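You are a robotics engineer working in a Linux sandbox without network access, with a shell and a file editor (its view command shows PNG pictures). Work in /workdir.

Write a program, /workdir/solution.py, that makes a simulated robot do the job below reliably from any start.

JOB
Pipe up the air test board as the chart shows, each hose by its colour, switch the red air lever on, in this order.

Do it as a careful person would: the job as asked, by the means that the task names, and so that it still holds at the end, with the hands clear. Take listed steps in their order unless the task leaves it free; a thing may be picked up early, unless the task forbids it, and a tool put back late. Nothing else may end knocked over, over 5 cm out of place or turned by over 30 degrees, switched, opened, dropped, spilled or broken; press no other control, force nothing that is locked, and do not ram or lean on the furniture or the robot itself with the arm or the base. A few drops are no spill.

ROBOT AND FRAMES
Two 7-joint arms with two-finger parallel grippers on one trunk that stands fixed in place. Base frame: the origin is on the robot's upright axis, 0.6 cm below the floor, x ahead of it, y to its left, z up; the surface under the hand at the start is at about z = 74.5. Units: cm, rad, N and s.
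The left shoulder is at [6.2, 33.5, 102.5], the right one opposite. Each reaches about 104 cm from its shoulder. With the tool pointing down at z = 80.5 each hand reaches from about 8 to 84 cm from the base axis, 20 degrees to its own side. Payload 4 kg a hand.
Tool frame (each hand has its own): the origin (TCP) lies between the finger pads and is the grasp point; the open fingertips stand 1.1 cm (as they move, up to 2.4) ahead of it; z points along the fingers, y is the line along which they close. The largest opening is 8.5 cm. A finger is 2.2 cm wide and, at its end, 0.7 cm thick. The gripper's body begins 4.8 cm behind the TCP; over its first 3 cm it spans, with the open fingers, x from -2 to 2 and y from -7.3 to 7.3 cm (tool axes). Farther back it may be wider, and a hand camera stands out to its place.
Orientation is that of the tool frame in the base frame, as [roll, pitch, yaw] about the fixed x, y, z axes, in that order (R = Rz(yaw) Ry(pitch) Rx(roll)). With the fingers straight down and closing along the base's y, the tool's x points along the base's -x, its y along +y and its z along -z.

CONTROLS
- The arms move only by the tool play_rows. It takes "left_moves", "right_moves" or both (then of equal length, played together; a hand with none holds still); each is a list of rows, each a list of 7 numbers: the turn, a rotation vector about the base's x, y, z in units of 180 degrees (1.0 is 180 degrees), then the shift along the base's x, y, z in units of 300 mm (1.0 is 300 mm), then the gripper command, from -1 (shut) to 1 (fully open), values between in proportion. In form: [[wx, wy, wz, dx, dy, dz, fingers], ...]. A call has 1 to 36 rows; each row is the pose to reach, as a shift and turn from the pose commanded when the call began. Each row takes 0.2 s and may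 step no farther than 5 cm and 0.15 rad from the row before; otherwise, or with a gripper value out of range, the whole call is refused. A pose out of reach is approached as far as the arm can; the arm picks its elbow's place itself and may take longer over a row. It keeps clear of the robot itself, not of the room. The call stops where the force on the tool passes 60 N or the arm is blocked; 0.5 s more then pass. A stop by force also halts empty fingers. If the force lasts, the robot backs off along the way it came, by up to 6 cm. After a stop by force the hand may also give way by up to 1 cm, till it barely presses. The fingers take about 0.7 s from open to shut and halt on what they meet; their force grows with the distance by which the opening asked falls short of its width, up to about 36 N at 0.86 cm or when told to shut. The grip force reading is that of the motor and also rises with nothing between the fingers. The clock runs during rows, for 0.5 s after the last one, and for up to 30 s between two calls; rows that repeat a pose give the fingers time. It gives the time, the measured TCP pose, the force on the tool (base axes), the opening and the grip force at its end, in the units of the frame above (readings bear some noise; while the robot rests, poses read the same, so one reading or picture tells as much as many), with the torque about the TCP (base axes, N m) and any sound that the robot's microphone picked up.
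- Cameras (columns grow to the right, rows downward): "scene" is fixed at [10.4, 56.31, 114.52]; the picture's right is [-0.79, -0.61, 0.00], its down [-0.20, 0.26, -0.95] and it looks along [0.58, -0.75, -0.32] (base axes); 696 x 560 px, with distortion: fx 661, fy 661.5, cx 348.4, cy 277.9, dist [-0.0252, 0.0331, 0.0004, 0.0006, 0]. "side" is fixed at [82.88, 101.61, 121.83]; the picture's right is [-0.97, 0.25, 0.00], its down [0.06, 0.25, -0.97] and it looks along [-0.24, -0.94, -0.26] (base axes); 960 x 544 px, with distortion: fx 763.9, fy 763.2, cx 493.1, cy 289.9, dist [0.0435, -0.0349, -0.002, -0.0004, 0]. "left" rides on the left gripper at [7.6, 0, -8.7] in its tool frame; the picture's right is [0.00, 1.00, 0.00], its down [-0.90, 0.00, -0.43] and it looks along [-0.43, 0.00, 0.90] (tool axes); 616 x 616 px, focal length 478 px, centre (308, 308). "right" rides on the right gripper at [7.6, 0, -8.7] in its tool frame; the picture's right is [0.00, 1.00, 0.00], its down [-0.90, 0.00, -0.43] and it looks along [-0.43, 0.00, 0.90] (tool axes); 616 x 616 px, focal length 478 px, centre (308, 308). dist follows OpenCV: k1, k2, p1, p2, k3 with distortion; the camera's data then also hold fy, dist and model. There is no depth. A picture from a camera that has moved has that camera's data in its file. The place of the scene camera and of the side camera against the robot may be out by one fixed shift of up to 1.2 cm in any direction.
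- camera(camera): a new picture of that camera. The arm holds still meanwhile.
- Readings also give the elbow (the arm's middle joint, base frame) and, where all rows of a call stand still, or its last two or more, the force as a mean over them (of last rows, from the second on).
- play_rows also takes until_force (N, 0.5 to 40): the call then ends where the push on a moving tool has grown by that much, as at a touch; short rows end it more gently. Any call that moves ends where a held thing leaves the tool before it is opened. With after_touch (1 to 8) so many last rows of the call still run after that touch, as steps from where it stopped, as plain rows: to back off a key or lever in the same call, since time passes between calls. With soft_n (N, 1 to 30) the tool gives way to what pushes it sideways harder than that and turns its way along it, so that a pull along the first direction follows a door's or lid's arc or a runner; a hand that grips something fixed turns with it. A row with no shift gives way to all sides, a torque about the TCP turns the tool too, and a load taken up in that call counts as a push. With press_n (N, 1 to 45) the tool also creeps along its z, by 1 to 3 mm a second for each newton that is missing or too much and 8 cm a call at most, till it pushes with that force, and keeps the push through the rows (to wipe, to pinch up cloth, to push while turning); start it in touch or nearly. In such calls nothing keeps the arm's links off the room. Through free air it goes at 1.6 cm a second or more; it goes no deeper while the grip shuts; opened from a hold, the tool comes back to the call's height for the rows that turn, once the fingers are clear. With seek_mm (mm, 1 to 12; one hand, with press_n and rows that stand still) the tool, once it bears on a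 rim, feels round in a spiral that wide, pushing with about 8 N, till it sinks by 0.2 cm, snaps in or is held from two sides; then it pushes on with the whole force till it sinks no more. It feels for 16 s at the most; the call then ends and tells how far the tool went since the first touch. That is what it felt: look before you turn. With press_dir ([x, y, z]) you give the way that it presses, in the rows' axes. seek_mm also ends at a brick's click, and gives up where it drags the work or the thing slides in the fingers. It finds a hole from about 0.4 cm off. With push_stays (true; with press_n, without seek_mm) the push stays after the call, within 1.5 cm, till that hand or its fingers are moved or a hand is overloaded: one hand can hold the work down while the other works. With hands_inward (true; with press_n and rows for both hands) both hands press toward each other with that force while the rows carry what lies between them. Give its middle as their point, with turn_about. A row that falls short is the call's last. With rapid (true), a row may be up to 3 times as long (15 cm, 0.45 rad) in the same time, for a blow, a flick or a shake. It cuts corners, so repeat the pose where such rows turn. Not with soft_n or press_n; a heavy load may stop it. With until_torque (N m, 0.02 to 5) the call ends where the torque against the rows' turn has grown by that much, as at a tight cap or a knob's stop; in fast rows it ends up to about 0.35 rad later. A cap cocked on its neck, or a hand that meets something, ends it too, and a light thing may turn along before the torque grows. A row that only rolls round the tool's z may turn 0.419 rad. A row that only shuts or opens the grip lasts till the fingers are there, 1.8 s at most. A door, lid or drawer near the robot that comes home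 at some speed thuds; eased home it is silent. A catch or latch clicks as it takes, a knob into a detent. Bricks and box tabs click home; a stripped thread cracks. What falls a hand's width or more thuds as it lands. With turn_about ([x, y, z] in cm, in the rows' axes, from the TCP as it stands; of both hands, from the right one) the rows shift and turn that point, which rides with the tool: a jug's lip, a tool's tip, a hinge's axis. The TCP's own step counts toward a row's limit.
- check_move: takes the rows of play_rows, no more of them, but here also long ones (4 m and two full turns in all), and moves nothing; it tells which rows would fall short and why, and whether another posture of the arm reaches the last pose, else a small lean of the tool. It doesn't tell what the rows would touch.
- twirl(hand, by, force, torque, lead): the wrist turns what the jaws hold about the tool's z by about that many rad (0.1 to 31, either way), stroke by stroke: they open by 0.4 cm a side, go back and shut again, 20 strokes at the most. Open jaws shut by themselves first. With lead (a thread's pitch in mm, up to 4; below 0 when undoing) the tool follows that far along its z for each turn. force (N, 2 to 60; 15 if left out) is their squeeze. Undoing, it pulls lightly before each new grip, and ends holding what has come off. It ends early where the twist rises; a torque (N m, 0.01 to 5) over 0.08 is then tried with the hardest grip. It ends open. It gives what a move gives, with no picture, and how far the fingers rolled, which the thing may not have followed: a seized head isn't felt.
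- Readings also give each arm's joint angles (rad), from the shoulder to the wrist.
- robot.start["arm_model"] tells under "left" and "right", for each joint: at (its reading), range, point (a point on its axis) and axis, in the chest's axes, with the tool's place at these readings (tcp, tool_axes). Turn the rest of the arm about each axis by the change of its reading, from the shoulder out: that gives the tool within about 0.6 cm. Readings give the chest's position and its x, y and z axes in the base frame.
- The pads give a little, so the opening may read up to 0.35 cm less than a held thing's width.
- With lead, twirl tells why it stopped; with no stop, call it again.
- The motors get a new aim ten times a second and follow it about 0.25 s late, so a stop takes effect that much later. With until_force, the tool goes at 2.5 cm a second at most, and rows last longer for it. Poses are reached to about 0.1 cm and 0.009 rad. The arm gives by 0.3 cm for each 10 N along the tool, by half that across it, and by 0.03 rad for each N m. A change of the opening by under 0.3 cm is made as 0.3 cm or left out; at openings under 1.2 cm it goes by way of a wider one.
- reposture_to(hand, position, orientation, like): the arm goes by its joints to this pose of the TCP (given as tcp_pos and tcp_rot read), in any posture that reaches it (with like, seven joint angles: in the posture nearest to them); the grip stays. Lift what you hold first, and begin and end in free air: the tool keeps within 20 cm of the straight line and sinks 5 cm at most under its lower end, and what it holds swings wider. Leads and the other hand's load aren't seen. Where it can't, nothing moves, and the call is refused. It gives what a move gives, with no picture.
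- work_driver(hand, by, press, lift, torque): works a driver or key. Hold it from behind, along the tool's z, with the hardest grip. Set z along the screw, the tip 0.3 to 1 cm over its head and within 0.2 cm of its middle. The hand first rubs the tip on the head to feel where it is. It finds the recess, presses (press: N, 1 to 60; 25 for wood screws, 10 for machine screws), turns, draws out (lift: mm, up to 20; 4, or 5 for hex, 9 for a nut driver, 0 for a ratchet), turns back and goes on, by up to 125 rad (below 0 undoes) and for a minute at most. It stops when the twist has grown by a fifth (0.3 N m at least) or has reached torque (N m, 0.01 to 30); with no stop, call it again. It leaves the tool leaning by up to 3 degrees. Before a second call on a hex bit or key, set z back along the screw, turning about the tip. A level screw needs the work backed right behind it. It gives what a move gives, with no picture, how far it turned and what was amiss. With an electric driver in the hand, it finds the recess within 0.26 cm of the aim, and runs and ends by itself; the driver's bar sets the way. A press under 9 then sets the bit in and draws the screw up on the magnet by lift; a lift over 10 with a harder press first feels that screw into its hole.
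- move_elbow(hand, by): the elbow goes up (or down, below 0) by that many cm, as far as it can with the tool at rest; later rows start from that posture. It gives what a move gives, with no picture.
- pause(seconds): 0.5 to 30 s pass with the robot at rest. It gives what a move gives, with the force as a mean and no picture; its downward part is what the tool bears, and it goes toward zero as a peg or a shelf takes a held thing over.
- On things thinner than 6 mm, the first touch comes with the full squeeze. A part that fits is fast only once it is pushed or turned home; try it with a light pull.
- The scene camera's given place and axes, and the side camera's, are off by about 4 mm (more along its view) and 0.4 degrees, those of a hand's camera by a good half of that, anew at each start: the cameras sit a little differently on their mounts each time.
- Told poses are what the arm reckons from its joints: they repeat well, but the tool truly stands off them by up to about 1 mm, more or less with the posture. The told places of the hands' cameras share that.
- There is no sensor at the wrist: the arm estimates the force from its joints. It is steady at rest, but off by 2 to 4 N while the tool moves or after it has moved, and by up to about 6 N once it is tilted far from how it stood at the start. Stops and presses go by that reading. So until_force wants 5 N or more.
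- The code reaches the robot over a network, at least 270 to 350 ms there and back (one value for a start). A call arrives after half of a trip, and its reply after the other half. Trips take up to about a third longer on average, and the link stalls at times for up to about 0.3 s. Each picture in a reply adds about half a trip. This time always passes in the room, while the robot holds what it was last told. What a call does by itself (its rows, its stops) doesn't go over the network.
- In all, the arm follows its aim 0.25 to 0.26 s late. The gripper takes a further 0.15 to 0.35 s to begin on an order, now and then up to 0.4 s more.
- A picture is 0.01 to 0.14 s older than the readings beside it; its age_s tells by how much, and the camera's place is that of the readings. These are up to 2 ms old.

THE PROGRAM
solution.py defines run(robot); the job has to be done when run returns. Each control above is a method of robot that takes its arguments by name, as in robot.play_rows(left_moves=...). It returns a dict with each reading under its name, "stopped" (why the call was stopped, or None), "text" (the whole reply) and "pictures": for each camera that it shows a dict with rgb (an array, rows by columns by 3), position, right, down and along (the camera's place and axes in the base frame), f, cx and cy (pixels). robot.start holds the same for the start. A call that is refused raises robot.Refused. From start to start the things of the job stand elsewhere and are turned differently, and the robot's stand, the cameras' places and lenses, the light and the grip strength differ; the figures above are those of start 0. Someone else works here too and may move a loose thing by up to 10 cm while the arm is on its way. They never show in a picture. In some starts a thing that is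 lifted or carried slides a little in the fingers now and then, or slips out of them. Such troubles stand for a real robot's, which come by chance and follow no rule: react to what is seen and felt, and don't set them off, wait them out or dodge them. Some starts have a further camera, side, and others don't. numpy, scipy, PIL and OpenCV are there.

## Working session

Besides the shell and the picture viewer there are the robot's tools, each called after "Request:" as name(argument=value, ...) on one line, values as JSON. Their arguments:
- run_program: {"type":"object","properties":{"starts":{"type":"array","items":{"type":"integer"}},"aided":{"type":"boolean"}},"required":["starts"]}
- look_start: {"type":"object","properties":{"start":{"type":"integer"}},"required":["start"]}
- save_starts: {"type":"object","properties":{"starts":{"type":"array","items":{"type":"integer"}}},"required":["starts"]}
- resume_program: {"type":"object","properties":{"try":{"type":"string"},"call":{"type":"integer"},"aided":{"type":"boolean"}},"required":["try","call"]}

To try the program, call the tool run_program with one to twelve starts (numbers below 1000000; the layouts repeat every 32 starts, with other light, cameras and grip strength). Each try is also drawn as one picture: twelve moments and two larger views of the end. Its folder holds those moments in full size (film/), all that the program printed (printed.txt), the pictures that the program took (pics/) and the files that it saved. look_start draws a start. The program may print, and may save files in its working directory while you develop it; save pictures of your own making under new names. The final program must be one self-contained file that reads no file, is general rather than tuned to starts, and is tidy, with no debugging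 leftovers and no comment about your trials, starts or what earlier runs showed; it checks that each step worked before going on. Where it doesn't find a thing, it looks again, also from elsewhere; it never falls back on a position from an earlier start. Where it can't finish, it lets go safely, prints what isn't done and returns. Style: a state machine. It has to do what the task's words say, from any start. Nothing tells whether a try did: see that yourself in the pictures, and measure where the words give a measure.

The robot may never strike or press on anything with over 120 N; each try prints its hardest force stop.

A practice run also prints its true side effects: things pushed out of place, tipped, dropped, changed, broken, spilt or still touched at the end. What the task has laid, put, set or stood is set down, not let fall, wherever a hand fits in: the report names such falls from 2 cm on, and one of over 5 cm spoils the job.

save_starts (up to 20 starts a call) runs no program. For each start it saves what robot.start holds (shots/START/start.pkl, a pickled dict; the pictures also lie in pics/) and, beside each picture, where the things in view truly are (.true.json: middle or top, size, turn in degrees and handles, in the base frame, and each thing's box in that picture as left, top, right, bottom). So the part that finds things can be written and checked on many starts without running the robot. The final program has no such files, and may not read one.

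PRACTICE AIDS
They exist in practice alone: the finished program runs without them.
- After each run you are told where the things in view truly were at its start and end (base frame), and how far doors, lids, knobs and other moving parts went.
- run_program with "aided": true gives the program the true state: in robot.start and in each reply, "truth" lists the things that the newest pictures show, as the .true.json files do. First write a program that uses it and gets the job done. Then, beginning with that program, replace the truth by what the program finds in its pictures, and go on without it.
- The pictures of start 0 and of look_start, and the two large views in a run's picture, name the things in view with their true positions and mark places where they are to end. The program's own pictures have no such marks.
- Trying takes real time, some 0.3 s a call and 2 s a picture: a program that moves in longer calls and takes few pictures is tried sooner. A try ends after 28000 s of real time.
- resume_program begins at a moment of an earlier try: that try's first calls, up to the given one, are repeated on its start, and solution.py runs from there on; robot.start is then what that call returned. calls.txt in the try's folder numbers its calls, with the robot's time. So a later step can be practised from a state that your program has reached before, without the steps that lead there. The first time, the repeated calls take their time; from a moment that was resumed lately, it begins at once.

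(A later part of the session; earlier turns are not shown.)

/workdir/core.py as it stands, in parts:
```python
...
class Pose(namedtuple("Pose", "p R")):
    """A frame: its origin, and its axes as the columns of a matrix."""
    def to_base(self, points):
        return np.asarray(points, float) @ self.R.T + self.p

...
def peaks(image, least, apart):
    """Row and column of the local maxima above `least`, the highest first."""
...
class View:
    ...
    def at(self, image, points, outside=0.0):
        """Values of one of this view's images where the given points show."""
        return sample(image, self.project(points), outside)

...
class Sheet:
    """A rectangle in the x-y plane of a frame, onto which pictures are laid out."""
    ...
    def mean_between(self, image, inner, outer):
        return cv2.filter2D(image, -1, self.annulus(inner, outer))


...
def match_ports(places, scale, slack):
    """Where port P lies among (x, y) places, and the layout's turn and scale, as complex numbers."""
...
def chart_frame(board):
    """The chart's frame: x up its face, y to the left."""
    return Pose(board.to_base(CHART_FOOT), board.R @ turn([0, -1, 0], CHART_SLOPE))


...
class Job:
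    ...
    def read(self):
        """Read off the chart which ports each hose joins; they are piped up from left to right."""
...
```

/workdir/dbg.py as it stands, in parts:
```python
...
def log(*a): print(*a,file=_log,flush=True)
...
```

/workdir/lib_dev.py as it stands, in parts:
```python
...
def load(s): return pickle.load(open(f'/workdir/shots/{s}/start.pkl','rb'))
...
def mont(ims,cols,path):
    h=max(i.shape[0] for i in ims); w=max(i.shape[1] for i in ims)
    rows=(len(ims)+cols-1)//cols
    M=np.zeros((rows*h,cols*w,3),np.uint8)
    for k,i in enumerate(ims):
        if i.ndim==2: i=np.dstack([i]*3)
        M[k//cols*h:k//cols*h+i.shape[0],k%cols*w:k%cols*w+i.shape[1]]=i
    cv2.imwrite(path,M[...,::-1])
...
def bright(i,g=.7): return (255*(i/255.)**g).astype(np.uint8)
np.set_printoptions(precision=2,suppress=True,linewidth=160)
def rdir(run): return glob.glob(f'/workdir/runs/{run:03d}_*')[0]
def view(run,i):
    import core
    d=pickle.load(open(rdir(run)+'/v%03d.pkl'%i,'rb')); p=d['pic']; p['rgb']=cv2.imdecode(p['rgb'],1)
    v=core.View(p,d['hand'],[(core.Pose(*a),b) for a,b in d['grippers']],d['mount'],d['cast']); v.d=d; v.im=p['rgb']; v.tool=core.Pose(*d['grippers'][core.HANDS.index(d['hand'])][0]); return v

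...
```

Request:
run_program(starts=[1,2,3,4,5,8,11,19,22,25,27,31], aided=true)

```text
start 1: the program ran to its end; ended at 99 s after 29 calls; force stops 0; side effects: none; picture: runs/010_start1/film.png
truly, at the start (base frame, cm): yellow hose middle [61.9, 8.0, 75.1]; yellow hose plug middle [53.2, 11.5, 75.3], turned -94.0 degrees; yellow hose plug middle [52.7, 5.9, 75.3], turned -94.0 degrees; blue hose middle [52.6, 13.8, 75.1]; blue hose plug middle [45.5, 16.7, 75.3], turned -117.0 degrees; blue hose plug middle [43.0, 11.7, 75.3], turned -116.0 degrees; green hose middle [69.8, 33.9, 75.1]; green hose plug middle [60.5, 32.7, 75.3], turned -65.0 degrees; green hose plug middle [62.9, 27.6, 75.3], turned -66.0 degrees; red hose middle [47.3, -29.0, 76.0]; red hose plug middle [40.6, -23.6, 75.3], turned -73.0 degrees; red hose plug middle [42.3, -28.9, 75.3], turned -72.0 degrees; black hose middle [69.4, -46.5, 75.1]; black hose plug middle [61.2, -42.0, 75.3], turned -102.0 degrees; black hose plug middle [60.0, -47.5, 75.3], turned -102.0 degrees; red air lever middle [61.2, -2.9, 80.7], turned to 0.0 degrees (shut 0.0, open 90.0)
truly, at the end (base frame, cm): yellow hose middle [61.9, 8.0, 75.1]; yellow hose plug middle [53.2, 11.5, 75.3], turned -94.0 degrees; yellow hose plug middle [52.7, 5.9, 75.3], turned -94.0 degrees; blue hose middle [52.6, 13.8, 75.1]; blue hose plug middle [45.5, 16.7, 75.3], turned -117.0 degrees; blue hose plug middle [43.0, 11.7, 75.3], turned -116.0 degrees; green hose middle [69.8, 33.9, 75.1]; green hose plug middle [60.5, 32.7, 75.3], turned -65.0 degrees; green hose plug middle [62.9, 27.6, 75.3], turned -66.0 degrees; red hose middle [47.3, -29.0, 76.0]; red hose plug middle [40.6, -23.6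, 75.3], turned -73.0 degrees; red hose plug middle [42.3, -28.9, 75.3], turned -72.0 degrees; black hose middle [69.4, -46.5, 75.1]; black hose plug middle [61.2, -42.0, 75.3], turned -102.0 degrees; black hose plug middle [60.0, -47.5, 75.3], turned -102.0 degrees; red air lever middle [61.2, -2.9, 80.7], turned to 0.0 degrees (shut 0.0, open 90.0)
truly, parts that move: red air lever turns from 0 (shut) to 90 (open) degrees: 0 at the start, 0 to 0 on the way, 0 at the end
BOARD [ 51.31 -13.32  79.17] -0.563582025506681
SETBACK the chart cannot be read
t 98.0

start 2: the program ran to its end; ended at 97 s after 29 calls; force stops 0; side effects: none; picture: runs/010_start2/film.png
truly, at the start (base frame, cm): yellow hose middle [60.7, 10.9, 75.0]; yellow hose plug middle [51.8, 12.2, 74.1], turned -86.0 degrees; yellow hose plug middle [52.4, 6.6, 73.9], turned -85.0 degrees; blue hose middle [74.6, 33.7, 73.7]; blue hose plug middle [65.2, 31.8, 73.9], turned -58.0 degrees; blue hose plug middle [69.2, 25.6, 73.9], turned -51.0 degrees; green hose middle [71.2, 36.6, 73.8]; green hose plug middle [63.4, 42.0, 73.9], turned -107.0 degrees; green hose plug middle [61.8, 36.6, 73.9], turned -108.0 degrees; red hose middle [62.6, -21.2, 74.3]; red hose plug middle [53.9, -17.9, 73.9], turned -61.0 degrees; red hose plug middle [56.6, -22.8, 73.9], turned -61.0 degrees; black hose middle [61.8, -27.5, 73.6]; black hose plug middle [53.0, -30.8, 73.9], turned -52.0 degrees; black hose plug middle [56.4, -35.2, 73.9], turned -52.0 degrees; red air lever middle [71.0, 7.3, 79.3], turned to 0.0 degrees (shut 0.0, open 90.0)
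truly, at the end (base frame, cm): yellow hose middle [60.7, 10.9, 75.0]; yellow hose plug middle [51.8, 12.2, 74.1], turned -86.0 degrees; yellow hose plug middle [52.4, 6.6, 73.9], turned -85.0 degrees; blue hose middle [74.6, 33.7, 73.7]; blue hose plug middle [65.2, 31.8, 73.9], turned -58.0 degrees; blue hose plug middle [69.2, 25.6, 73.9], turned -51.0 degrees; green hose middle [71.2, 36.6, 73.8]; green hose plug middle [63.4, 42.0, 73.9], turned -107.0 degrees; green hose plug middle [61.8, 36.6, 73.9], turned -108.0 degrees; red hose middle [62.6, -21.2, 74.3]; red hose plug middle [53.9, -17.9, 73.9], turned -61.0 degrees; red hose plug middle [56.6, -22.8, 73.9], turned -61.0 degrees; black hose middle [61.8, -27.5, 73.6]; black hose plug middle [53.0, -30.8, 73.9], turned -52.0 degrees; black hose plug middle [56.4, -35.2, 73.9], turned -52.0 degrees; red air lever middle [71.0, 7.3, 79.3], turned to 0.0 degrees (shut 0.0, open 90.0)
truly, parts that move: red air lever turns from 0 (shut) to 90 (open) degrees: 0 at the start, 0 to 0 on the way, 0 at the end
BOARD [63.18 -4.76 77.9 ] 9.87509159566525
SETBACK the chart cannot be read
t 96.2

start 3: the program ran to its end; ended at 102 s after 29 calls; force stops 0; side effects: none; picture: runs/010_start3/film.png
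truly, at the start (base frame, cm): yellow hose middle [50.8, 15.6, 75.8]; yellow hose plug middle [41.6, 14.4, 75.5], turned -66.0 degrees; yellow hose plug middle [44.0, 9.3, 75.3], turned -65.0 degrees; blue hose middle [67.5, 25.8, 75.0]; blue hose plug middle [58.1, 26.3, 75.3], turned -75.0 degrees; blue hose plug middle [59.5, 20.9, 75.3], turned -76.0 degrees; green hose middle [59.9, 32.9, 75.0]; green hose plug middle [52.7, 38.8, 75.3], turned -112.0 degrees; green hose plug middle [50.6, 33.6, 75.3], turned -112.0 degrees; red hose middle [51.6, -19.9, 75.0]; red hose plug middle [43.9, -13.8, 75.3], turned -100.0 degrees; red hose plug middle [43.0, -19.3, 75.3], turned -99.0 degrees; black hose middle [68.4, -32.3, 75.0]; black hose plug middle [59.2, -34.4, 75.3], turned -60.0 degrees; black hose plug middle [62.0, -39.2, 75.3], turned -60.0 degrees; red air lever middle [64.4, 9.1, 80.7], turned to 0.0 degrees (shut 0.0, open 90.0)
truly, at the end (base frame, cm): yellow hose middle [50.8, 15.6, 75.8]; yellow hose plug middle [41.6, 14.4, 75.5], turned -66.0 degrees; yellow hose plug middle [44.0, 9.3, 75.3], turned -65.0 degrees; blue hose middle [67.5, 25.8, 75.0]; blue hose plug middle [58.1, 26.3, 75.3], turned -75.0 degrees; blue hose plug middle [59.5, 20.9, 75.3], turned -76.0 degrees; green hose middle [59.9, 32.9, 75.0]; green hose plug middle [52.7, 38.8, 75.3], turned -112.0 degrees; green hose plug middle [50.6, 33.6, 75.3], turned -112.0 degrees; red hose middle [51.6, -19.9, 75.0]; red hose plug middle [43.9, -13.8, 75.3], turned -100.0 degrees; red hose plug middle [43.0, -19.3, 75.3], turned -99.0 degrees; black hose middle [68.4, -32.3, 75.0]; black hose plug middle [59.2, -34.4, 75.3], turned -60.0 degrees; black hose plug middle [62.0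, -39.2, 75.3], turned -60.0 degrees; red air lever middle [64.4, 9.1, 80.7], turned to 0.0 degrees (shut 0.0, open 90.0)
truly, parts that move: red air lever turns from 0 (shut) to 90 (open) degrees: 0 at the start, 0 to 0 on the way, 0 at the end
BOARD [54.53 -1.26 79.31] -0.6921474901181911
SETBACK the chart cannot be read
t 101.3

start 4: the program ran to its end; ended at 116 s after 35 calls; force stops 0; side effects: none; picture: runs/010_start4/film.png
truly, at the start (base frame, cm): yellow hose middle [54.9, -17.9, 74.7]; yellow hose plug middle [48.6, -14.5, 74.1], turned -126.0 degrees; yellow hose plug middle [45.3, -19.1, 74.1], turned -125.0 degrees; blue hose middle [84.7, 0.1, 73.9]; blue hose plug middle [75.2, -0.3, 74.1], turned -71.0 degrees; blue hose plug middle [77.4, -5.5, 74.1], turned -71.0 degrees; green hose middle [82.3, 8.6, 73.9]; green hose plug middle [73.3, 11.0, 74.1], turned -88.0 degrees; green hose plug middle [73.3, 5.4, 74.1], turned -87.0 degrees; red hose middle [59.9, -54.7, 73.9]; red hose plug middle [52.4, -49.0, 74.1], turned -110.0 degrees; red hose plug middle [50.5, -54.3, 74.1], turned -110.0 degrees; black hose middle [67.3, -62.5, 73.9]; black hose plug middle [58.5, -59.3, 74.1], turned -94.0 degrees; black hose plug middle [58.1, -64.8, 74.1], turned -94.0 degrees; red air lever middle [69.5, -22.4, 79.5], turned to 0.0 degrees (shut 0.0, open 90.0)
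truly, at the end (base frame, cm): yellow hose middle [54.9, -17.9, 74.7]; yellow hose plug middle [48.6, -14.5, 74.1], turned -126.0 degrees; yellow hose plug middle [45.3, -19.1, 74.1], turned -125.0 degrees; blue hose middle [84.7, 0.1, 73.9]; blue hose plug middle [75.2, -0.3, 74.1], turned -71.0 degrees; blue hose plug middle [77.4, -5.5, 74.1], turned -71.0 degrees; green hose middle [82.3, 8.6, 73.9]; green hose plug middle [73.3, 11.0, 74.1], turned -88.0 degrees; green hose plug middle [73.3, 5.4, 74.1], turned -87.0 degrees; red hose middle [59.9, -54.7, 73.9]; red hose plug middle [52.4, -49.0, 74.1], turned -110.0 degrees; red hose plug middle [50.5, -54.3, 74.1], turned -110.0 degrees; black hose middle [67.3, -62.5, 73.9]; black hose plug middle [58.5, -59.3, 74.1], turned -94.0 degrees; black hose plug middle [58.1, -64.8, 74.1], turned -94.0 degrees; red air lever middle [69.5, -22.4, 79.5], turned to 0.0 degrees (shut 0.0, open 90.0)
truly, parts that move: red air lever turns from 0 (shut) to 90 (open) degrees: 0 at the start, 0 to 0 on the way, 0 at the end
BOARD [ 57.89 -30.66  78.1 ] -11.481684578891894
SETBACK the chart cannot be read
t 115.3

start 5: the program ran to its end; ended at 98 s after 29 calls; force stops 0; side effects: none; picture: runs/010_start5/film.png
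truly, at the start (base frame, cm): yellow hose middle [78.6, 13.5, 77.1]; yellow hose plug middle [70.4, 15.9, 74.8], turned -91.0 degrees; yellow hose plug middle [70.3, 10.3, 74.8], turned -91.0 degrees; blue hose middle [65.2, 18.1, 74.6]; blue hose plug middle [57.6, 21.1, 74.8], turned -110.0 degrees; blue hose plug middle [55.6, 15.9, 74.8], turned -110.0 degrees; green hose middle [54.3, 28.1, 74.6]; green hose plug middle [49.0, 35.8, 74.8], turned -129.0 degrees; green hose plug middle [45.5, 31.5, 74.8], turned -129.0 degrees; red hose middle [51.0, -24.8, 74.6]; red hose plug middle [45.2, -16.8, 74.8], turned -109.0 degrees; red hose plug middle [43.5, -22.1, 74.8], turned -108.0 degrees; black hose middle [56.8, -46.1, 74.6]; black hose plug middle [50.1, -39.5, 74.8], turned -118.0 degrees; black hose plug middle [47.5, -44.5, 74.8], turned -118.0 degrees; red air lever middle [67.6, 1.9, 80.2], turned to 0.0 degrees (shut 0.0, open 90.0)
truly, at the end (base frame, cm): yellow hose middle [78.6, 13.5, 77.1]; yellow hose plug middle [70.4, 15.9, 74.8], turned -91.0 degrees; yellow hose plug middle [70.3, 10.3, 74.8], turned -91.0 degrees; blue hose middle [65.2, 18.1, 74.6]; blue hose plug middle [57.6, 21.1, 74.8], turned -110.0 degrees; blue hose plug middle [55.6, 15.9, 74.8], turned -110.0 degrees; green hose middle [54.3, 28.1, 74.6]; green hose plug middle [49.0, 35.8, 74.8], turned -129.0 degrees; green hose plug middle [45.5, 31.5, 74.8], turned -129.0 degrees; red hose middle [51.0, -24.8, 74.6]; red hose plug middle [45.2, -16.8, 74.8], turned -109.0 degrees; red hose plug middle [43.5, -22.1, 74.8], turned -108.0 degrees; black hose middle [56.8, -46.1, 74.6]; black hose plug middle [50.1, -39.5, 74.8], turned -118.0 degrees; black hose plug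 middle [47.5, -44.5, 74.8], turned -118.0 degrees; red air lever middle [67.6, 1.9, 80.2], turned to 0.0 degrees (shut 0.0, open 90.0)
truly, parts that move: red air lever turns from 0 (shut) to 90 (open) degrees: 0 at the start, 0 to 0 on the way, 0 at the end
BOARD [56.85 -7.65 78.82] -5.483728894921027
SETBACK the chart cannot be read
t 97.6

start 8: the program ran to its end; ended at 98 s after 29 calls; force stops 0; side effects: none; picture: runs/010_start8/film.png
truly, at the start (base frame, cm): yellow hose middle [57.5, 14.8, 75.8]; yellow hose plug middle [51.0, 20.2, 74.5], turned -124.0 degrees; yellow hose plug middle [48.0, 15.4, 74.3], turned -123.0 degrees; blue hose middle [62.8, 37.1, 74.6]; blue hose plug middle [56.1, 30.3, 74.4], turned -25.0 degrees; blue hose plug middle [61.4, 27.9, 74.3], turned -26.0 degrees; green hose middle [63.6, 37.9, 74.0]; green hose plug middle [56.8, 44.2, 74.3], turned -115.0 degrees; green hose plug middle [54.3, 39.2, 74.3], turned -116.0 degrees; red hose middle [59.2, -23.3, 74.0]; red hose plug middle [51.0, -18.6, 74.3], turned -103.0 degrees; red hose plug middle [49.8, -24.0, 74.3], turned -103.0 degrees; black hose middle [50.9, -33.7, 74.0]; black hose plug middle [43.0, -28.7, 74.3], turned -106.0 degrees; black hose plug middle [41.5, -34.1, 74.3], turned -106.0 degrees; red air lever middle [65.6, 9.7, 79.7], turned to 0.0 degrees (shut 0.0, open 90.0)
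truly, at the end (base frame, cm): yellow hose middle [57.5, 14.8, 75.8]; yellow hose plug middle [51.0, 20.2, 74.5], turned -124.0 degrees; yellow hose plug middle [48.0, 15.4, 74.3], turned -123.0 degrees; blue hose middle [62.8, 37.1, 74.6]; blue hose plug middle [56.1, 30.3, 74.4], turned -25.0 degrees; blue hose plug middle [61.4, 27.9, 74.3], turned -26.0 degrees; green hose middle [63.6, 37.9, 74.0]; green hose plug middle [56.8, 44.2, 74.3], turned -115.0 degrees; green hose plug middle [54.3, 39.2, 74.3], turned -116.0 degrees; red hose middle [59.2, -23.3, 74.0]; red hose plug middle [51.0, -18.6, 74.3], turned -103.0 degrees; red hose plug middle [49.8, -24.0, 74.3], turned -103.0 degrees; black hose middle [50.9, -33.7, 74.0]; black hose plug middle [43.0, -28.7, 74.3], turned -106.0 degrees; black hose plug middle [41.5, -34.1, 74.3], turned -106.0 degrees; red air lever middle [65.6, 9.7, 79.7], turned to 0.0 degrees (shut 0.0, open 90.0)
truly, parts that move: red air lever turns from 0 (shut) to 90 (open) degrees: 0 at the start, 0 to 0 on the way, 0 at the end
BOARD [55.25 -0.26 78.1 ] -3.2286468818696785
SETBACK the chart cannot be read
t 97.6

start 11: the program ran to its end; ended at 100 s after 29 calls; force stops 0; side effects: none; picture: runs/010_start11/film.png
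truly, at the start (base frame, cm): yellow hose middle [54.4, 23.8, 74.3]; yellow hose plug middle [45.1, 24.3, 73.9], turned -76.0 degrees; yellow hose plug middle [46.6, 18.9, 73.8], turned -75.0 degrees; blue hose middle [65.8, 34.2, 73.5]; blue hose plug middle [58.7, 40.4, 73.7], turned -114.0 degrees; blue hose plug middle [56.5, 35.2, 73.7], turned -114.0 degrees; green hose middle [62.1, 50.1, 73.5]; green hose plug middle [52.9, 51.5, 73.7], turned -81.0 degrees; green hose plug middle [53.7, 46.0, 73.7], turned -81.0 degrees; red hose middle [58.7, -9.2, 74.2]; red hose plug middle [51.5, -4.2, 73.7], turned -71.0 degrees; red hose plug middle [53.4, -9.5, 73.7], turned -70.0 degrees; black hose middle [66.0, -26.7, 73.5]; black hose plug middle [58.8, -20.7, 73.7], turned -113.0 degrees; black hose plug middle [56.7, -25.8, 73.7], turned -113.0 degrees; red air lever middle [67.5, 18.5, 79.1], turned to 0.0 degrees (shut 0.0, open 90.0)
truly, at the end (base frame, cm): yellow hose middle [54.4, 23.8, 74.3]; yellow hose plug middle [45.1, 24.3, 73.9], turned -76.0 degrees; yellow hose plug middle [46.6, 18.9, 73.8], turned -75.0 degrees; blue hose middle [65.8, 34.2, 73.5]; blue hose plug middle [58.7, 40.4, 73.7], turned -114.0 degrees; blue hose plug middle [56.5, 35.2, 73.7], turned -114.0 degrees; green hose middle [62.1, 50.1, 73.5]; green hose plug middle [52.9, 51.5, 73.7], turned -81.0 degrees; green hose plug middle [53.7, 46.0, 73.7], turned -81.0 degrees; red hose middle [58.7, -9.2, 74.2]; red hose plug middle [51.5, -4.2, 73.7], turned -71.0 degrees; red hose plug middle [53.4, -9.5, 73.7], turned -70.0 degrees; black hose middle [66.0, -26.7, 73.5]; black hose plug middle [58.8, -20.7, 73.7], turned -113.0 degrees; black hose plug middle [56.7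, -25.8, 73.7], turned -113.0 degrees; red air lever middle [67.5, 18.5, 79.1], turned to 0.0 degrees (shut 0.0, open 90.0)
truly, parts that move: red air lever turns from 0 (shut) to 90 (open) degrees: 0 at the start, 0 to 0 on the way, 0 at the end
BOARD [60.13  6.16 77.54] 12.069038437398776
SETBACK the chart cannot be read
t 99.1

start 19: the program ran to its end; ended at 103 s after 32 calls; force stops 0; side effects: none; picture: runs/010_start19/film.png
truly, at the start (base frame, cm): yellow hose middle [48.0, 12.5, 74.5]; yellow hose plug middle [42.7, 12.8, 74.0], turned -110.0 degrees; yellow hose plug middle [40.8, 7.5, 74.0], turned -110.0 degrees; blue hose middle [56.3, 30.6, 73.8]; blue hose plug middle [47.1, 28.7, 74.0], turned -61.0 degrees; blue hose plug middle [49.9, 23.8, 74.0], turned -61.0 degrees; green hose middle [55.5, 46.6, 73.8]; green hose plug middle [46.8, 43.1, 74.0], turned -51.0 degrees; green hose plug middle [50.3, 38.8, 74.0], turned -51.0 degrees; red hose middle [53.8, -17.7, 74.7]; red hose plug middle [44.2, -16.7, 74.0], turned -70.0 degrees; red hose plug middle [46.1, -22.0, 74.0], turned -70.0 degrees; black hose middle [54.3, -37.7, 73.8]; black hose plug middle [47.6, -31.1, 74.0], turned -117.0 degrees; black hose plug middle [45.0, -36.1, 74.0], turned -117.0 degrees; red air lever middle [62.3, 7.8, 79.4], turned to 0.0 degrees (shut 0.0, open 90.0)
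truly, at the end (base frame, cm): yellow hose middle [48.0, 12.5, 74.5]; yellow hose plug middle [42.7, 12.8, 74.0], turned -110.0 degrees; yellow hose plug middle [40.8, 7.5, 74.0], turned -110.0 degrees; blue hose middle [56.3, 30.6, 73.8]; blue hose plug middle [47.1, 28.7, 74.0], turned -61.0 degrees; blue hose plug middle [49.9, 23.8, 74.0], turned -61.0 degrees; green hose middle [55.5, 46.6, 73.8]; green hose plug middle [46.8, 43.1, 74.0], turned -51.0 degrees; green hose plug middle [50.3, 38.8, 74.0], turned -51.0 degrees; red hose middle [53.8, -17.7, 74.7]; red hose plug middle [44.2, -16.7, 74.0], turned -70.0 degrees; red hose plug middle [46.1, -22.0, 74.0], turned -70.0 degrees; black hose middle [54.3, -37.7, 73.8]; black hose plug middle [47.6, -31.1, 74.0], turned -117.0 degrees; black hose plug middle [45.0, -36.1, 74.0], turned -117.0 degrees; red air lever middle [62.3, 7.8, 79.4], turned to 0.0 degrees (shut 0.0, open 90.0)
truly, parts that move: red air lever turns from 0 (shut) to 90 (open) degrees: 0 at the start, 0 to 0 on the way, 0 at the end
  #15 REFUSED reposture_to it found no way there; nothing moved
BOARD [52.63 -2.9  78.09] 1.0787493641461676
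  #20 REFUSED reposture_to it found no way there; nothing moved
  #22 REFUSED reposture_to it found no way there; nothing moved
SETBACK the chart cannot be read
t 102.3

start 22: the program ran to its end; ended at 97 s after 29 calls; force stops 0; side effects: none; picture: runs/010_start22/film.png
truly, at the start (base frame, cm): yellow hose middle [59.0, 9.1, 75.2]; yellow hose plug middle [49.9, 10.2, 75.5], turned -78.0 degrees; yellow hose plug middle [50.5, 4.6, 75.5], turned -78.0 degrees; blue hose middle [60.2, 24.3, 75.2]; blue hose plug middle [50.9, 23.0, 75.5], turned -65.0 degrees; blue hose plug middle [53.2, 18.0, 75.5], turned -65.0 degrees; green hose middle [62.5, 35.7, 75.2]; green hose plug middle [53.2, 34.3, 75.5], turned -64.0 degrees; green hose plug middle [55.6, 29.3, 75.5], turned -64.0 degrees; red hose middle [62.9, -29.4, 75.2]; red hose plug middle [53.1, -29.7, 75.5], turned -62.0 degrees; red hose plug middle [55.7, -34.6, 75.5], turned -62.0 degrees; black hose middle [69.7, -42.9, 75.2]; black hose plug middle [60.3, -42.3, 75.5], turned -77.0 degrees; black hose plug middle [61.6, -47.8, 75.5], turned -77.0 degrees; red air lever middle [70.4, 0.7, 80.9], turned to 0.0 degrees (shut 0.0, open 90.0)
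truly, at the end (base frame, cm): yellow hose middle [59.0, 9.1, 75.2]; yellow hose plug middle [49.9, 10.2, 75.5], turned -78.0 degrees; yellow hose plug middle [50.5, 4.6, 75.5], turned -78.0 degrees; blue hose middle [60.2, 24.3, 75.2]; blue hose plug middle [50.9, 23.0, 75.5], turned -65.0 degrees; blue hose plug middle [53.2, 18.0, 75.5], turned -65.0 degrees; green hose middle [62.5, 35.7, 75.2]; green hose plug middle [53.2, 34.3, 75.5], turned -64.0 degrees; green hose plug middle [55.6, 29.3, 75.5], turned -64.0 degrees; red hose middle [62.9, -29.4, 75.2]; red hose plug middle [53.1, -29.7, 75.5], turned -62.0 degrees; red hose plug middle [55.7, -34.6, 75.5], turned -62.0 degrees; black hose middle [69.7, -42.9, 75.2]; black hose plug middle [60.3, -42.3, 75.5], turned -77.0 degrees; black hose plug middle [61.6, -47.8, 75.5], turned -77.0 degrees; red air lever middle [70.4, 0.7, 80.9], turned to 0.0 degrees (shut 0.0, open 90.0)
truly, parts that move: red air lever turns from 0 (shut) to 90 (open) degrees: 0 at the start, 0 to 0 on the way, 0 at the end
BOARD [ 61.91 -10.87  79.46] 6.568738724575787
SETBACK the chart cannot be read
t 96.4

start 25: the program ran to its end; ended at 98 s after 29 calls; force stops 0; side effects: none; picture: runs/010_start25/film.png
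truly, at the start (base frame, cm): yellow hose middle [77.7, 21.8, 73.4]; yellow hose plug middle [69.1, 23.6, 73.7], turned -83.0 degrees; yellow hose plug middle [69.8, 18.0, 73.7], turned -83.0 degrees; blue hose middle [60.2, 29.4, 73.4]; blue hose plug middle [50.8, 27.3, 73.7], turned -61.0 degrees; blue hose plug middle [54.1, 22.4, 73.7], turned -60.0 degrees; green hose middle [59.5, 32.7, 74.0]; green hose plug middle [54.4, 40.1, 73.7], turned -128.0 degrees; green hose plug middle [52.2, 38.1, 73.7], turned -142.0 degrees; red hose middle [67.7, -25.6, 73.4]; red hose plug middle [58.4, -24.3, 73.7], turned -80.0 degrees; red hose plug middle [59.3, -29.8, 73.7], turned -80.0 degrees; black hose middle [83.2, -38.1, 73.4]; black hose plug middle [74.3, -35.1, 73.7], turned -91.0 degrees; black hose plug middle [74.1, -40.7, 73.7], turned -91.0 degrees; red air lever middle [70.1, 7.9, 79.1], turned to 0.0 degrees (shut 0.0, open 90.0)
truly, at the end (base frame, cm): yellow hose middle [77.7, 21.8, 73.4]; yellow hose plug middle [69.1, 23.6, 73.7], turned -83.0 degrees; yellow hose plug middle [69.8, 18.0, 73.7], turned -83.0 degrees; blue hose middle [60.2, 29.4, 73.4]; blue hose plug middle [50.8, 27.3, 73.7], turned -61.0 degrees; blue hose plug middle [54.1, 22.4, 73.7], turned -60.0 degrees; green hose middle [59.5, 32.7, 74.0]; green hose plug middle [54.4, 40.1, 73.7], turned -128.0 degrees; green hose plug middle [52.2, 38.1, 73.7], turned -142.0 degrees; red hose middle [67.7, -25.6, 73.4]; red hose plug middle [58.4, -24.3, 73.7], turned -80.0 degrees; red hose plug middle [59.3, -29.8, 73.7], turned -80.0 degrees; black hose middle [83.2, -38.1, 73.4]; black hose plug middle [74.3, -35.1, 73.7], turned -91.0 degrees; black hose plug middle [74.1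, -40.7, 73.7], turned -91.0 degrees; red air lever middle [70.1, 7.9, 79.1], turned to 0.0 degrees (shut 0.0, open 90.0)
truly, parts that move: red air lever turns from 0 (shut) to 90 (open) degrees: 0 at the start, 0 to 0 on the way, 0 at the end
BOARD [62.49 -4.27 77.66] 11.121662539497056
SETBACK the chart cannot be read
t 97.1

start 27: the program ran to its end; ended at 99 s after 29 calls; force stops 0; side effects: none; picture: runs/010_start27/film.png
truly, at the start (base frame, cm): yellow hose middle [48.2, 2.2, 77.2]; yellow hose plug middle [40.1, 5.6, 75.2], turned -94.0 degrees; yellow hose plug middle [39.7, 0.0, 75.2], turned -94.0 degrees; blue hose middle [57.5, 15.4, 75.0]; blue hose plug middle [49.8, 20.9, 75.3], turned -108.0 degrees; blue hose plug middle [48.1, 15.5, 75.2], turned -109.0 degrees; green hose middle [47.8, 21.0, 74.9]; green hose plug middle [38.5, 19.8, 75.2], turned -65.0 degrees; green hose plug middle [40.9, 14.7, 75.2], turned -66.0 degrees; red hose middle [47.8, -26.7, 75.5]; red hose plug middle [39.1, -24.8, 75.2], turned -50.0 degrees; red hose plug middle [42.7, -29.1, 75.2], turned -49.0 degrees; black hose middle [48.7, -47.1, 74.9]; black hose plug middle [42.9, -39.7, 75.2], turned -125.0 degrees; black hose plug middle [39.7, -44.3, 75.2], turned -125.0 degrees; red air lever middle [62.6, -0.6, 80.6], turned to 0.0 degrees (shut 0.0, open 90.0)
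truly, at the end (base frame, cm): yellow hose middle [48.2, 2.2, 77.2]; yellow hose plug middle [40.1, 5.6, 75.2], turned -94.0 degrees; yellow hose plug middle [39.7, 0.0, 75.2], turned -94.0 degrees; blue hose middle [57.5, 15.4, 75.0]; blue hose plug middle [49.8, 20.9, 75.3], turned -108.0 degrees; blue hose plug middle [48.1, 15.5, 75.2], turned -109.0 degrees; green hose middle [47.8, 21.0, 74.9]; green hose plug middle [38.5, 19.8, 75.2], turned -65.0 degrees; green hose plug middle [40.9, 14.7, 75.2], turned -66.0 degrees; red hose middle [47.8, -26.7, 75.5]; red hose plug middle [39.1, -24.8, 75.2], turned -50.0 degrees; red hose plug middle [42.7, -29.1, 75.2], turned -49.0 degrees; black hose middle [48.7, -47.1, 74.9]; black hose plug middle [42.9, -39.7, 75.2], turned -125.0 degrees; black hose plug middle [39.7, -44.3, 75.2], turned -125.0 degrees; red air lever middle [62.6, -0.6, 80.6], turned to 0.0 degrees (shut 0.0, open 90.0)
truly, parts that move: red air lever turns from 0 (shut) to 90 (open) degrees: 0 at the start, 0 to 0 on the way, 0 at the end
BOARD [ 53.36 -11.45  79.05] 2.484623612060647
SETBACK the chart cannot be read
t 98.8

start 31: the program ran to its end; ended at 98 s after 29 calls; force stops 0; side effects: none; picture: runs/010_start31/film.png
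truly, at the start (base frame, cm): yellow hose middle [54.8, 10.0, 74.3]; yellow hose plug middle [48.4, 8.3, 74.4], turned -87.0 degrees; yellow hose plug middle [48.6, 2.7, 74.4], turned -87.0 degrees; blue hose middle [75.6, 23.5, 74.1]; blue hose plug middle [67.5, 28.3, 74.4], turned -103.0 degrees; blue hose plug middle [66.2, 22.9, 74.4], turned -103.0 degrees; green hose middle [51.3, 19.0, 74.1]; green hose plug middle [44.4, 25.3, 74.4], turned -116.0 degrees; green hose plug middle [42.0, 20.3, 74.4], turned -116.0 degrees; red hose middle [61.8, -22.2, 75.2]; red hose plug middle [52.6, -24.5, 74.4], turned -50.0 degrees; red hose plug middle [56.1, -28.9, 74.5], turned -53.0 degrees; black hose middle [75.5, -38.7, 74.1]; black hose plug middle [66.2, -39.9, 74.4], turned -66.0 degrees; black hose plug middle [68.5, -45.0, 74.4], turned -66.0 degrees; red air lever middle [68.8, 4.9, 79.8], turned to 0.0 degrees (shut 0.0, open 90.0)
truly, at the end (base frame, cm): yellow hose middle [54.8, 10.0, 74.3]; yellow hose plug middle [48.4, 8.3, 74.4], turned -87.0 degrees; yellow hose plug middle [48.6, 2.7, 74.4], turned -87.0 degrees; blue hose middle [75.6, 23.5, 74.1]; blue hose plug middle [67.5, 28.3, 74.4], turned -103.0 degrees; blue hose plug middle [66.2, 22.9, 74.4], turned -103.0 degrees; green hose middle [51.3, 19.0, 74.1]; green hose plug middle [44.4, 25.3, 74.4], turned -116.0 degrees; green hose plug middle [42.0, 20.3, 74.4], turned -116.0 degrees; red hose middle [61.8, -22.2, 75.2]; red hose plug middle [52.6, -24.5, 74.4], turned -50.0 degrees; red hose plug middle [56.1, -28.9, 74.5], turned -53.0 degrees; black hose middle [75.5, -38.7, 74.1]; black hose plug middle [66.2, -39.9, 74.4], turned -66.0 degrees; black hose plug middle [68.5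, -45.0, 74.4], turned -66.0 degrees; red air lever middle [68.8, 4.9, 79.8], turned to 0.0 degrees (shut 0.0, open 90.0)
truly, parts that move: red air lever turns from 0 (shut) to 90 (open) degrees: 0 at the start, 0 to 0 on the way, 0 at the end
BOARD [60.09 -6.53 78.54] 5.965816995872523
SETBACK the chart cannot be read
t 97.5
```

```bash
cd /workdir && python3 - <<'E'
s=open('lib_dev.py').read()
s=s.replace("def rdir(run): return glob.glob(f'/workdir/runs/{run:03d}_*')[0]","def rdir(run): return glob.glob(f'/workdir/runs/{run:03d}_*')[0] if isinstance(run,int) else '/workdir/runs/%03d_start%d'%run\ndef nviews(run): return len(glob.glob(rdir(run)+'/v*.pkl'))\ndef starts(run): return sorted(int(d.split('start')[1]) for d in glob.glob(f'/workdir/runs/{run:03d}_*'))\ndef board_of(run):\n    import core\n    return core.Pose(*pickle.load(open(rdir(run)+'/state.pkl','rb'))[0])")
open('lib_dev.py','w').write(s)
E
cat > t1.py <<'E'
from lib_dev import *
from core import *
ims=[];ch=[]
for s in starts(10):
    r=(10,s); b=board_of(r); n=nviews(r); V=[view(r,n-k) for k in (3,2,1)]
    sh=Sheet(Pose(b.to_base([0,0,-3.9]),b.R),(-20,26),(-45,55),.21)
    im=np.zeros(sh.points.shape); best=np.full(sh.points.shape[:2],1e9)
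    for v in V:
        d=np.linalg.norm(sh.points-v.eye.p,axis=-1)+1e10*(v.at(v.clear,sh.points)<.5)
        c=np.dstack([v.at(v.rgb[...,k],sh.points) for k in range(3)]); m=d<best; im[m]=c[m]; best=np.minimum(best,d)
    im=bright(im.clip(0,255).astype(np.uint8)[::-1,::-1]).copy(); cv2.putText(im,str(s),(3,16),0,.6,(255,0,255),2); ims.append(im)
    v=view(r,n-5); sh=Sheet(chart_frame(b),(-2,30),(-23,23),.195)
    ch.append(np.dstack([v.at(v.rgb[...,k],sh.points) for k in range(3)]).clip(0,255).astype(np.uint8)[::-1,::-1])
mont(ims,3,'v/a.png'); mont(ch,6,'v/b.png')
E
python3 t1.py; grep -A1 -B1 REFUSED runs/010_start19/log.txt | cut -c1-420
```

```text
  #14 view 5 left
  #15 REFUSED reposture_to it found no way there; nothing moved {'hand': 'left', 'position': [46.79236834109263, -4.016257609027522, 92.14697671743686], 'like': [1.139785372028697, 0.6307610045833799, -0.06713976457736819, 2.008993849699669, -1.5420899689349075, -0.9288488743644425, 0.6133493784950355], 'orientation': [3.141592653589793, -0.9948376736367678, 0.0]}
  #16 play t54 l [46.84, -3.95, 92.16] F [1.8, 0.3, -1.3] op 8.53 q [ 1.17  0.63 -0.03  2.01 -1.54 -0.91  0.6 ] 
--
  #19 view 7 left
  #20 REFUSED reposture_to it found no way there; nothing moved {'hand': 'left', 'position': [40.0, 44.0, 105.48781843834819], 'like': [-0.465059482308306, -0.00635987459539899, 0.017285178458361583, 1.8732856936424447, -0.21564307756517775, 1.105741498586692, 0.912457010022254], 'orientation': [3.141592653589793, -0.26179938779914935, -0.34906585039886595]}
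  #21 play t65 l [40.04, 44.01, 105.57] F [1.2, 0.1, -1.0] op 8.53 q [ 1.49  0.07  2.1   1.9  -0.3   1.15  1.06] 
  #22 REFUSED reposture_to it found no way there; nothing moved {'hand': 'right', 'position': [59.15365442972255, 2.220985556919064, 93.84599890084641], 'like': [1.7668386912541132, 1.448150164211578, 1.4665027717868395, 1.9958204128508927, -2.5825726143397896, 0.25869607522795046, 1.1293236918417144], 'orientation': [3.141592653589793, -1.3089969389957472, 0.018827728208145933]}
  #23 play t73 r [59.22, 2.14, 93.77] F [1.4, -3.1, 1.8] op 8.53 q [ 0.56  0.94 -0.62  1.95  2.19  1.51 -2.57] 
```

View /workdir/v/a.png

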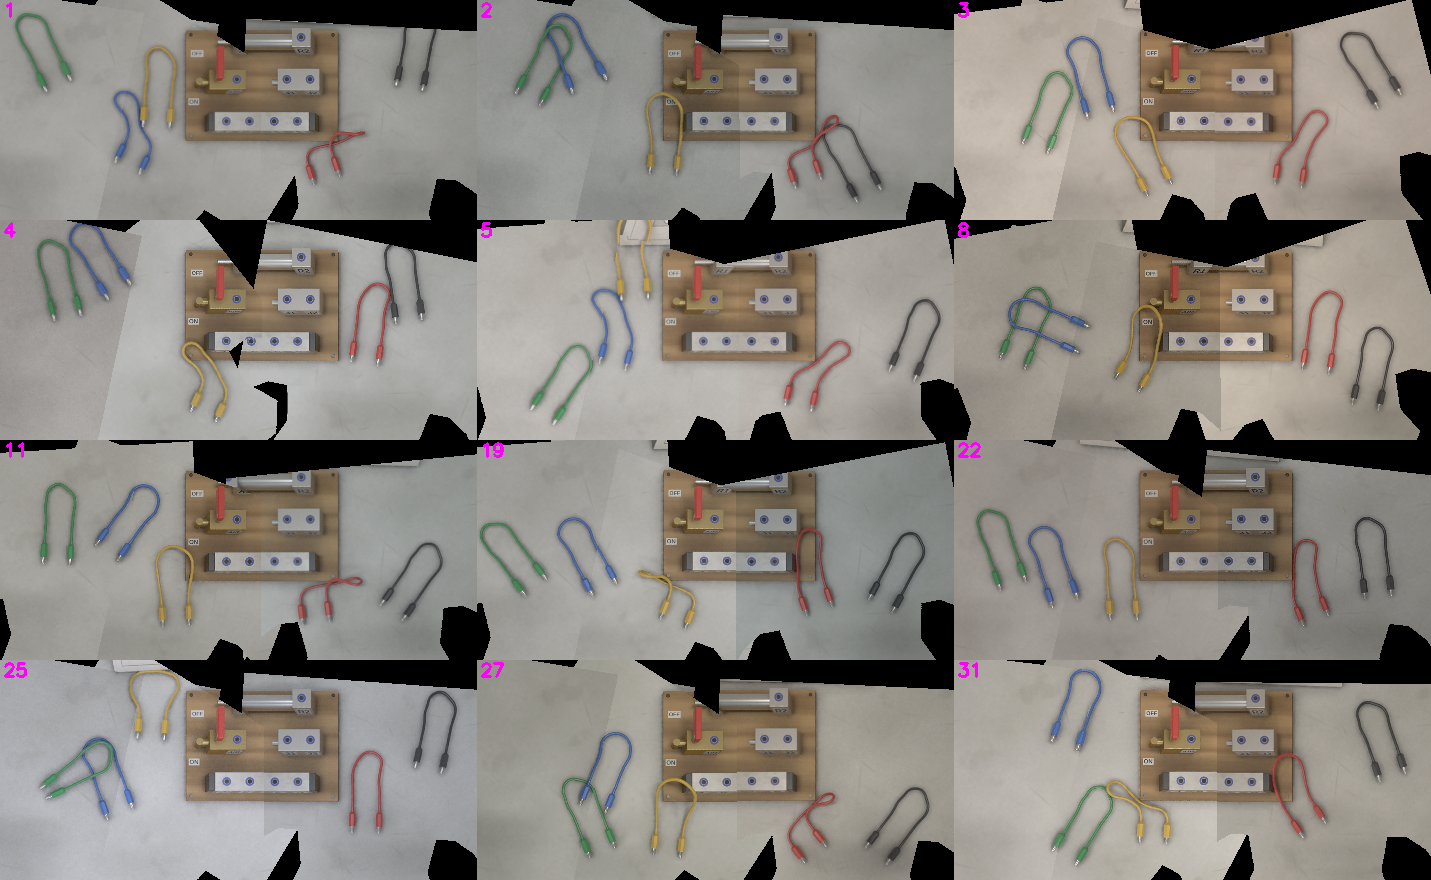

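View /workdir/v/b.png

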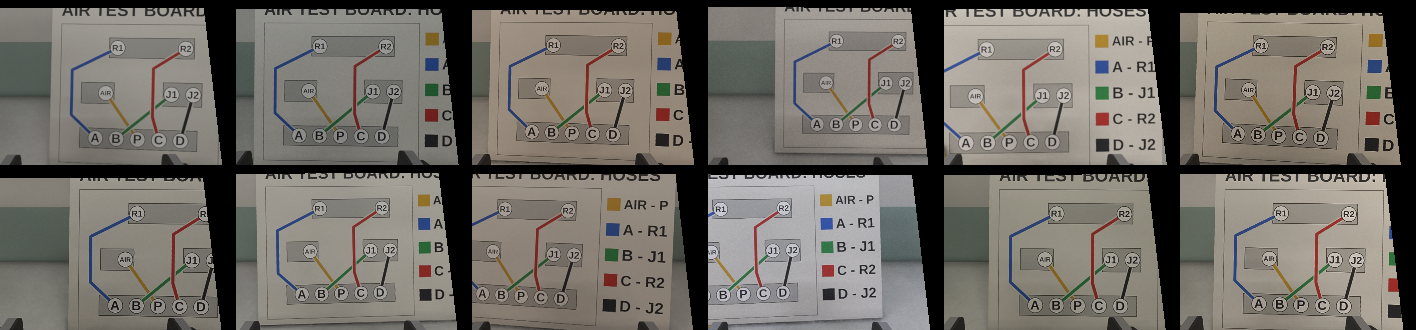

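```bash
cd /workdir && cat > t1.py <<'E'
from lib_dev import *
from core import *
ims=[]
for s in starts(10):
    r=(10,s); board=board_of(r); n=nviews(r); view_=v=view(r,n-5)
    sheet = Sheet(chart_frame(board), (-2, 30), (-35, 38), 0.1)
    light = v.at(np.log(np.maximum(v.light, 0.3)), sheet.points)
    paper = cv2.morphologyEx(light, cv2.MORPH_CLOSE, np.ones((6, 6), np.uint8))
    response = sheet.mean_between(paper, 0, 1.15) - sheet.mean_between(light, 1.3, 1.7)
    discs = np.array(peaks(response, 0.08, 21)[:40])
    m=match_ports(discs, 0.875 / sheet.step, 0.15)
    print(s,len(discs),m)
    if s in (1,3):
        im=np.dstack([(response*600).clip(0,255).astype(np.uint8)]*3).copy()
        for d in discs[:20]: cv2.circle(im,(int(d[1]),int(d[0])),13,(255,0,0))
        ims+=[im[::-1,::-1],(np.exp(paper)*180).clip(0,255).astype(np.uint8)[::-1,::-1]]
mont(ims,2,'v/a.png')
E
python3 t1.py
```

```text
1 40 None
2 40 None
3 40 None
4 40 None
5 40 None
8 40 None
11 40 None
19 40 None
22 40 None
25 40 None
27 40 None
31 40 None
```

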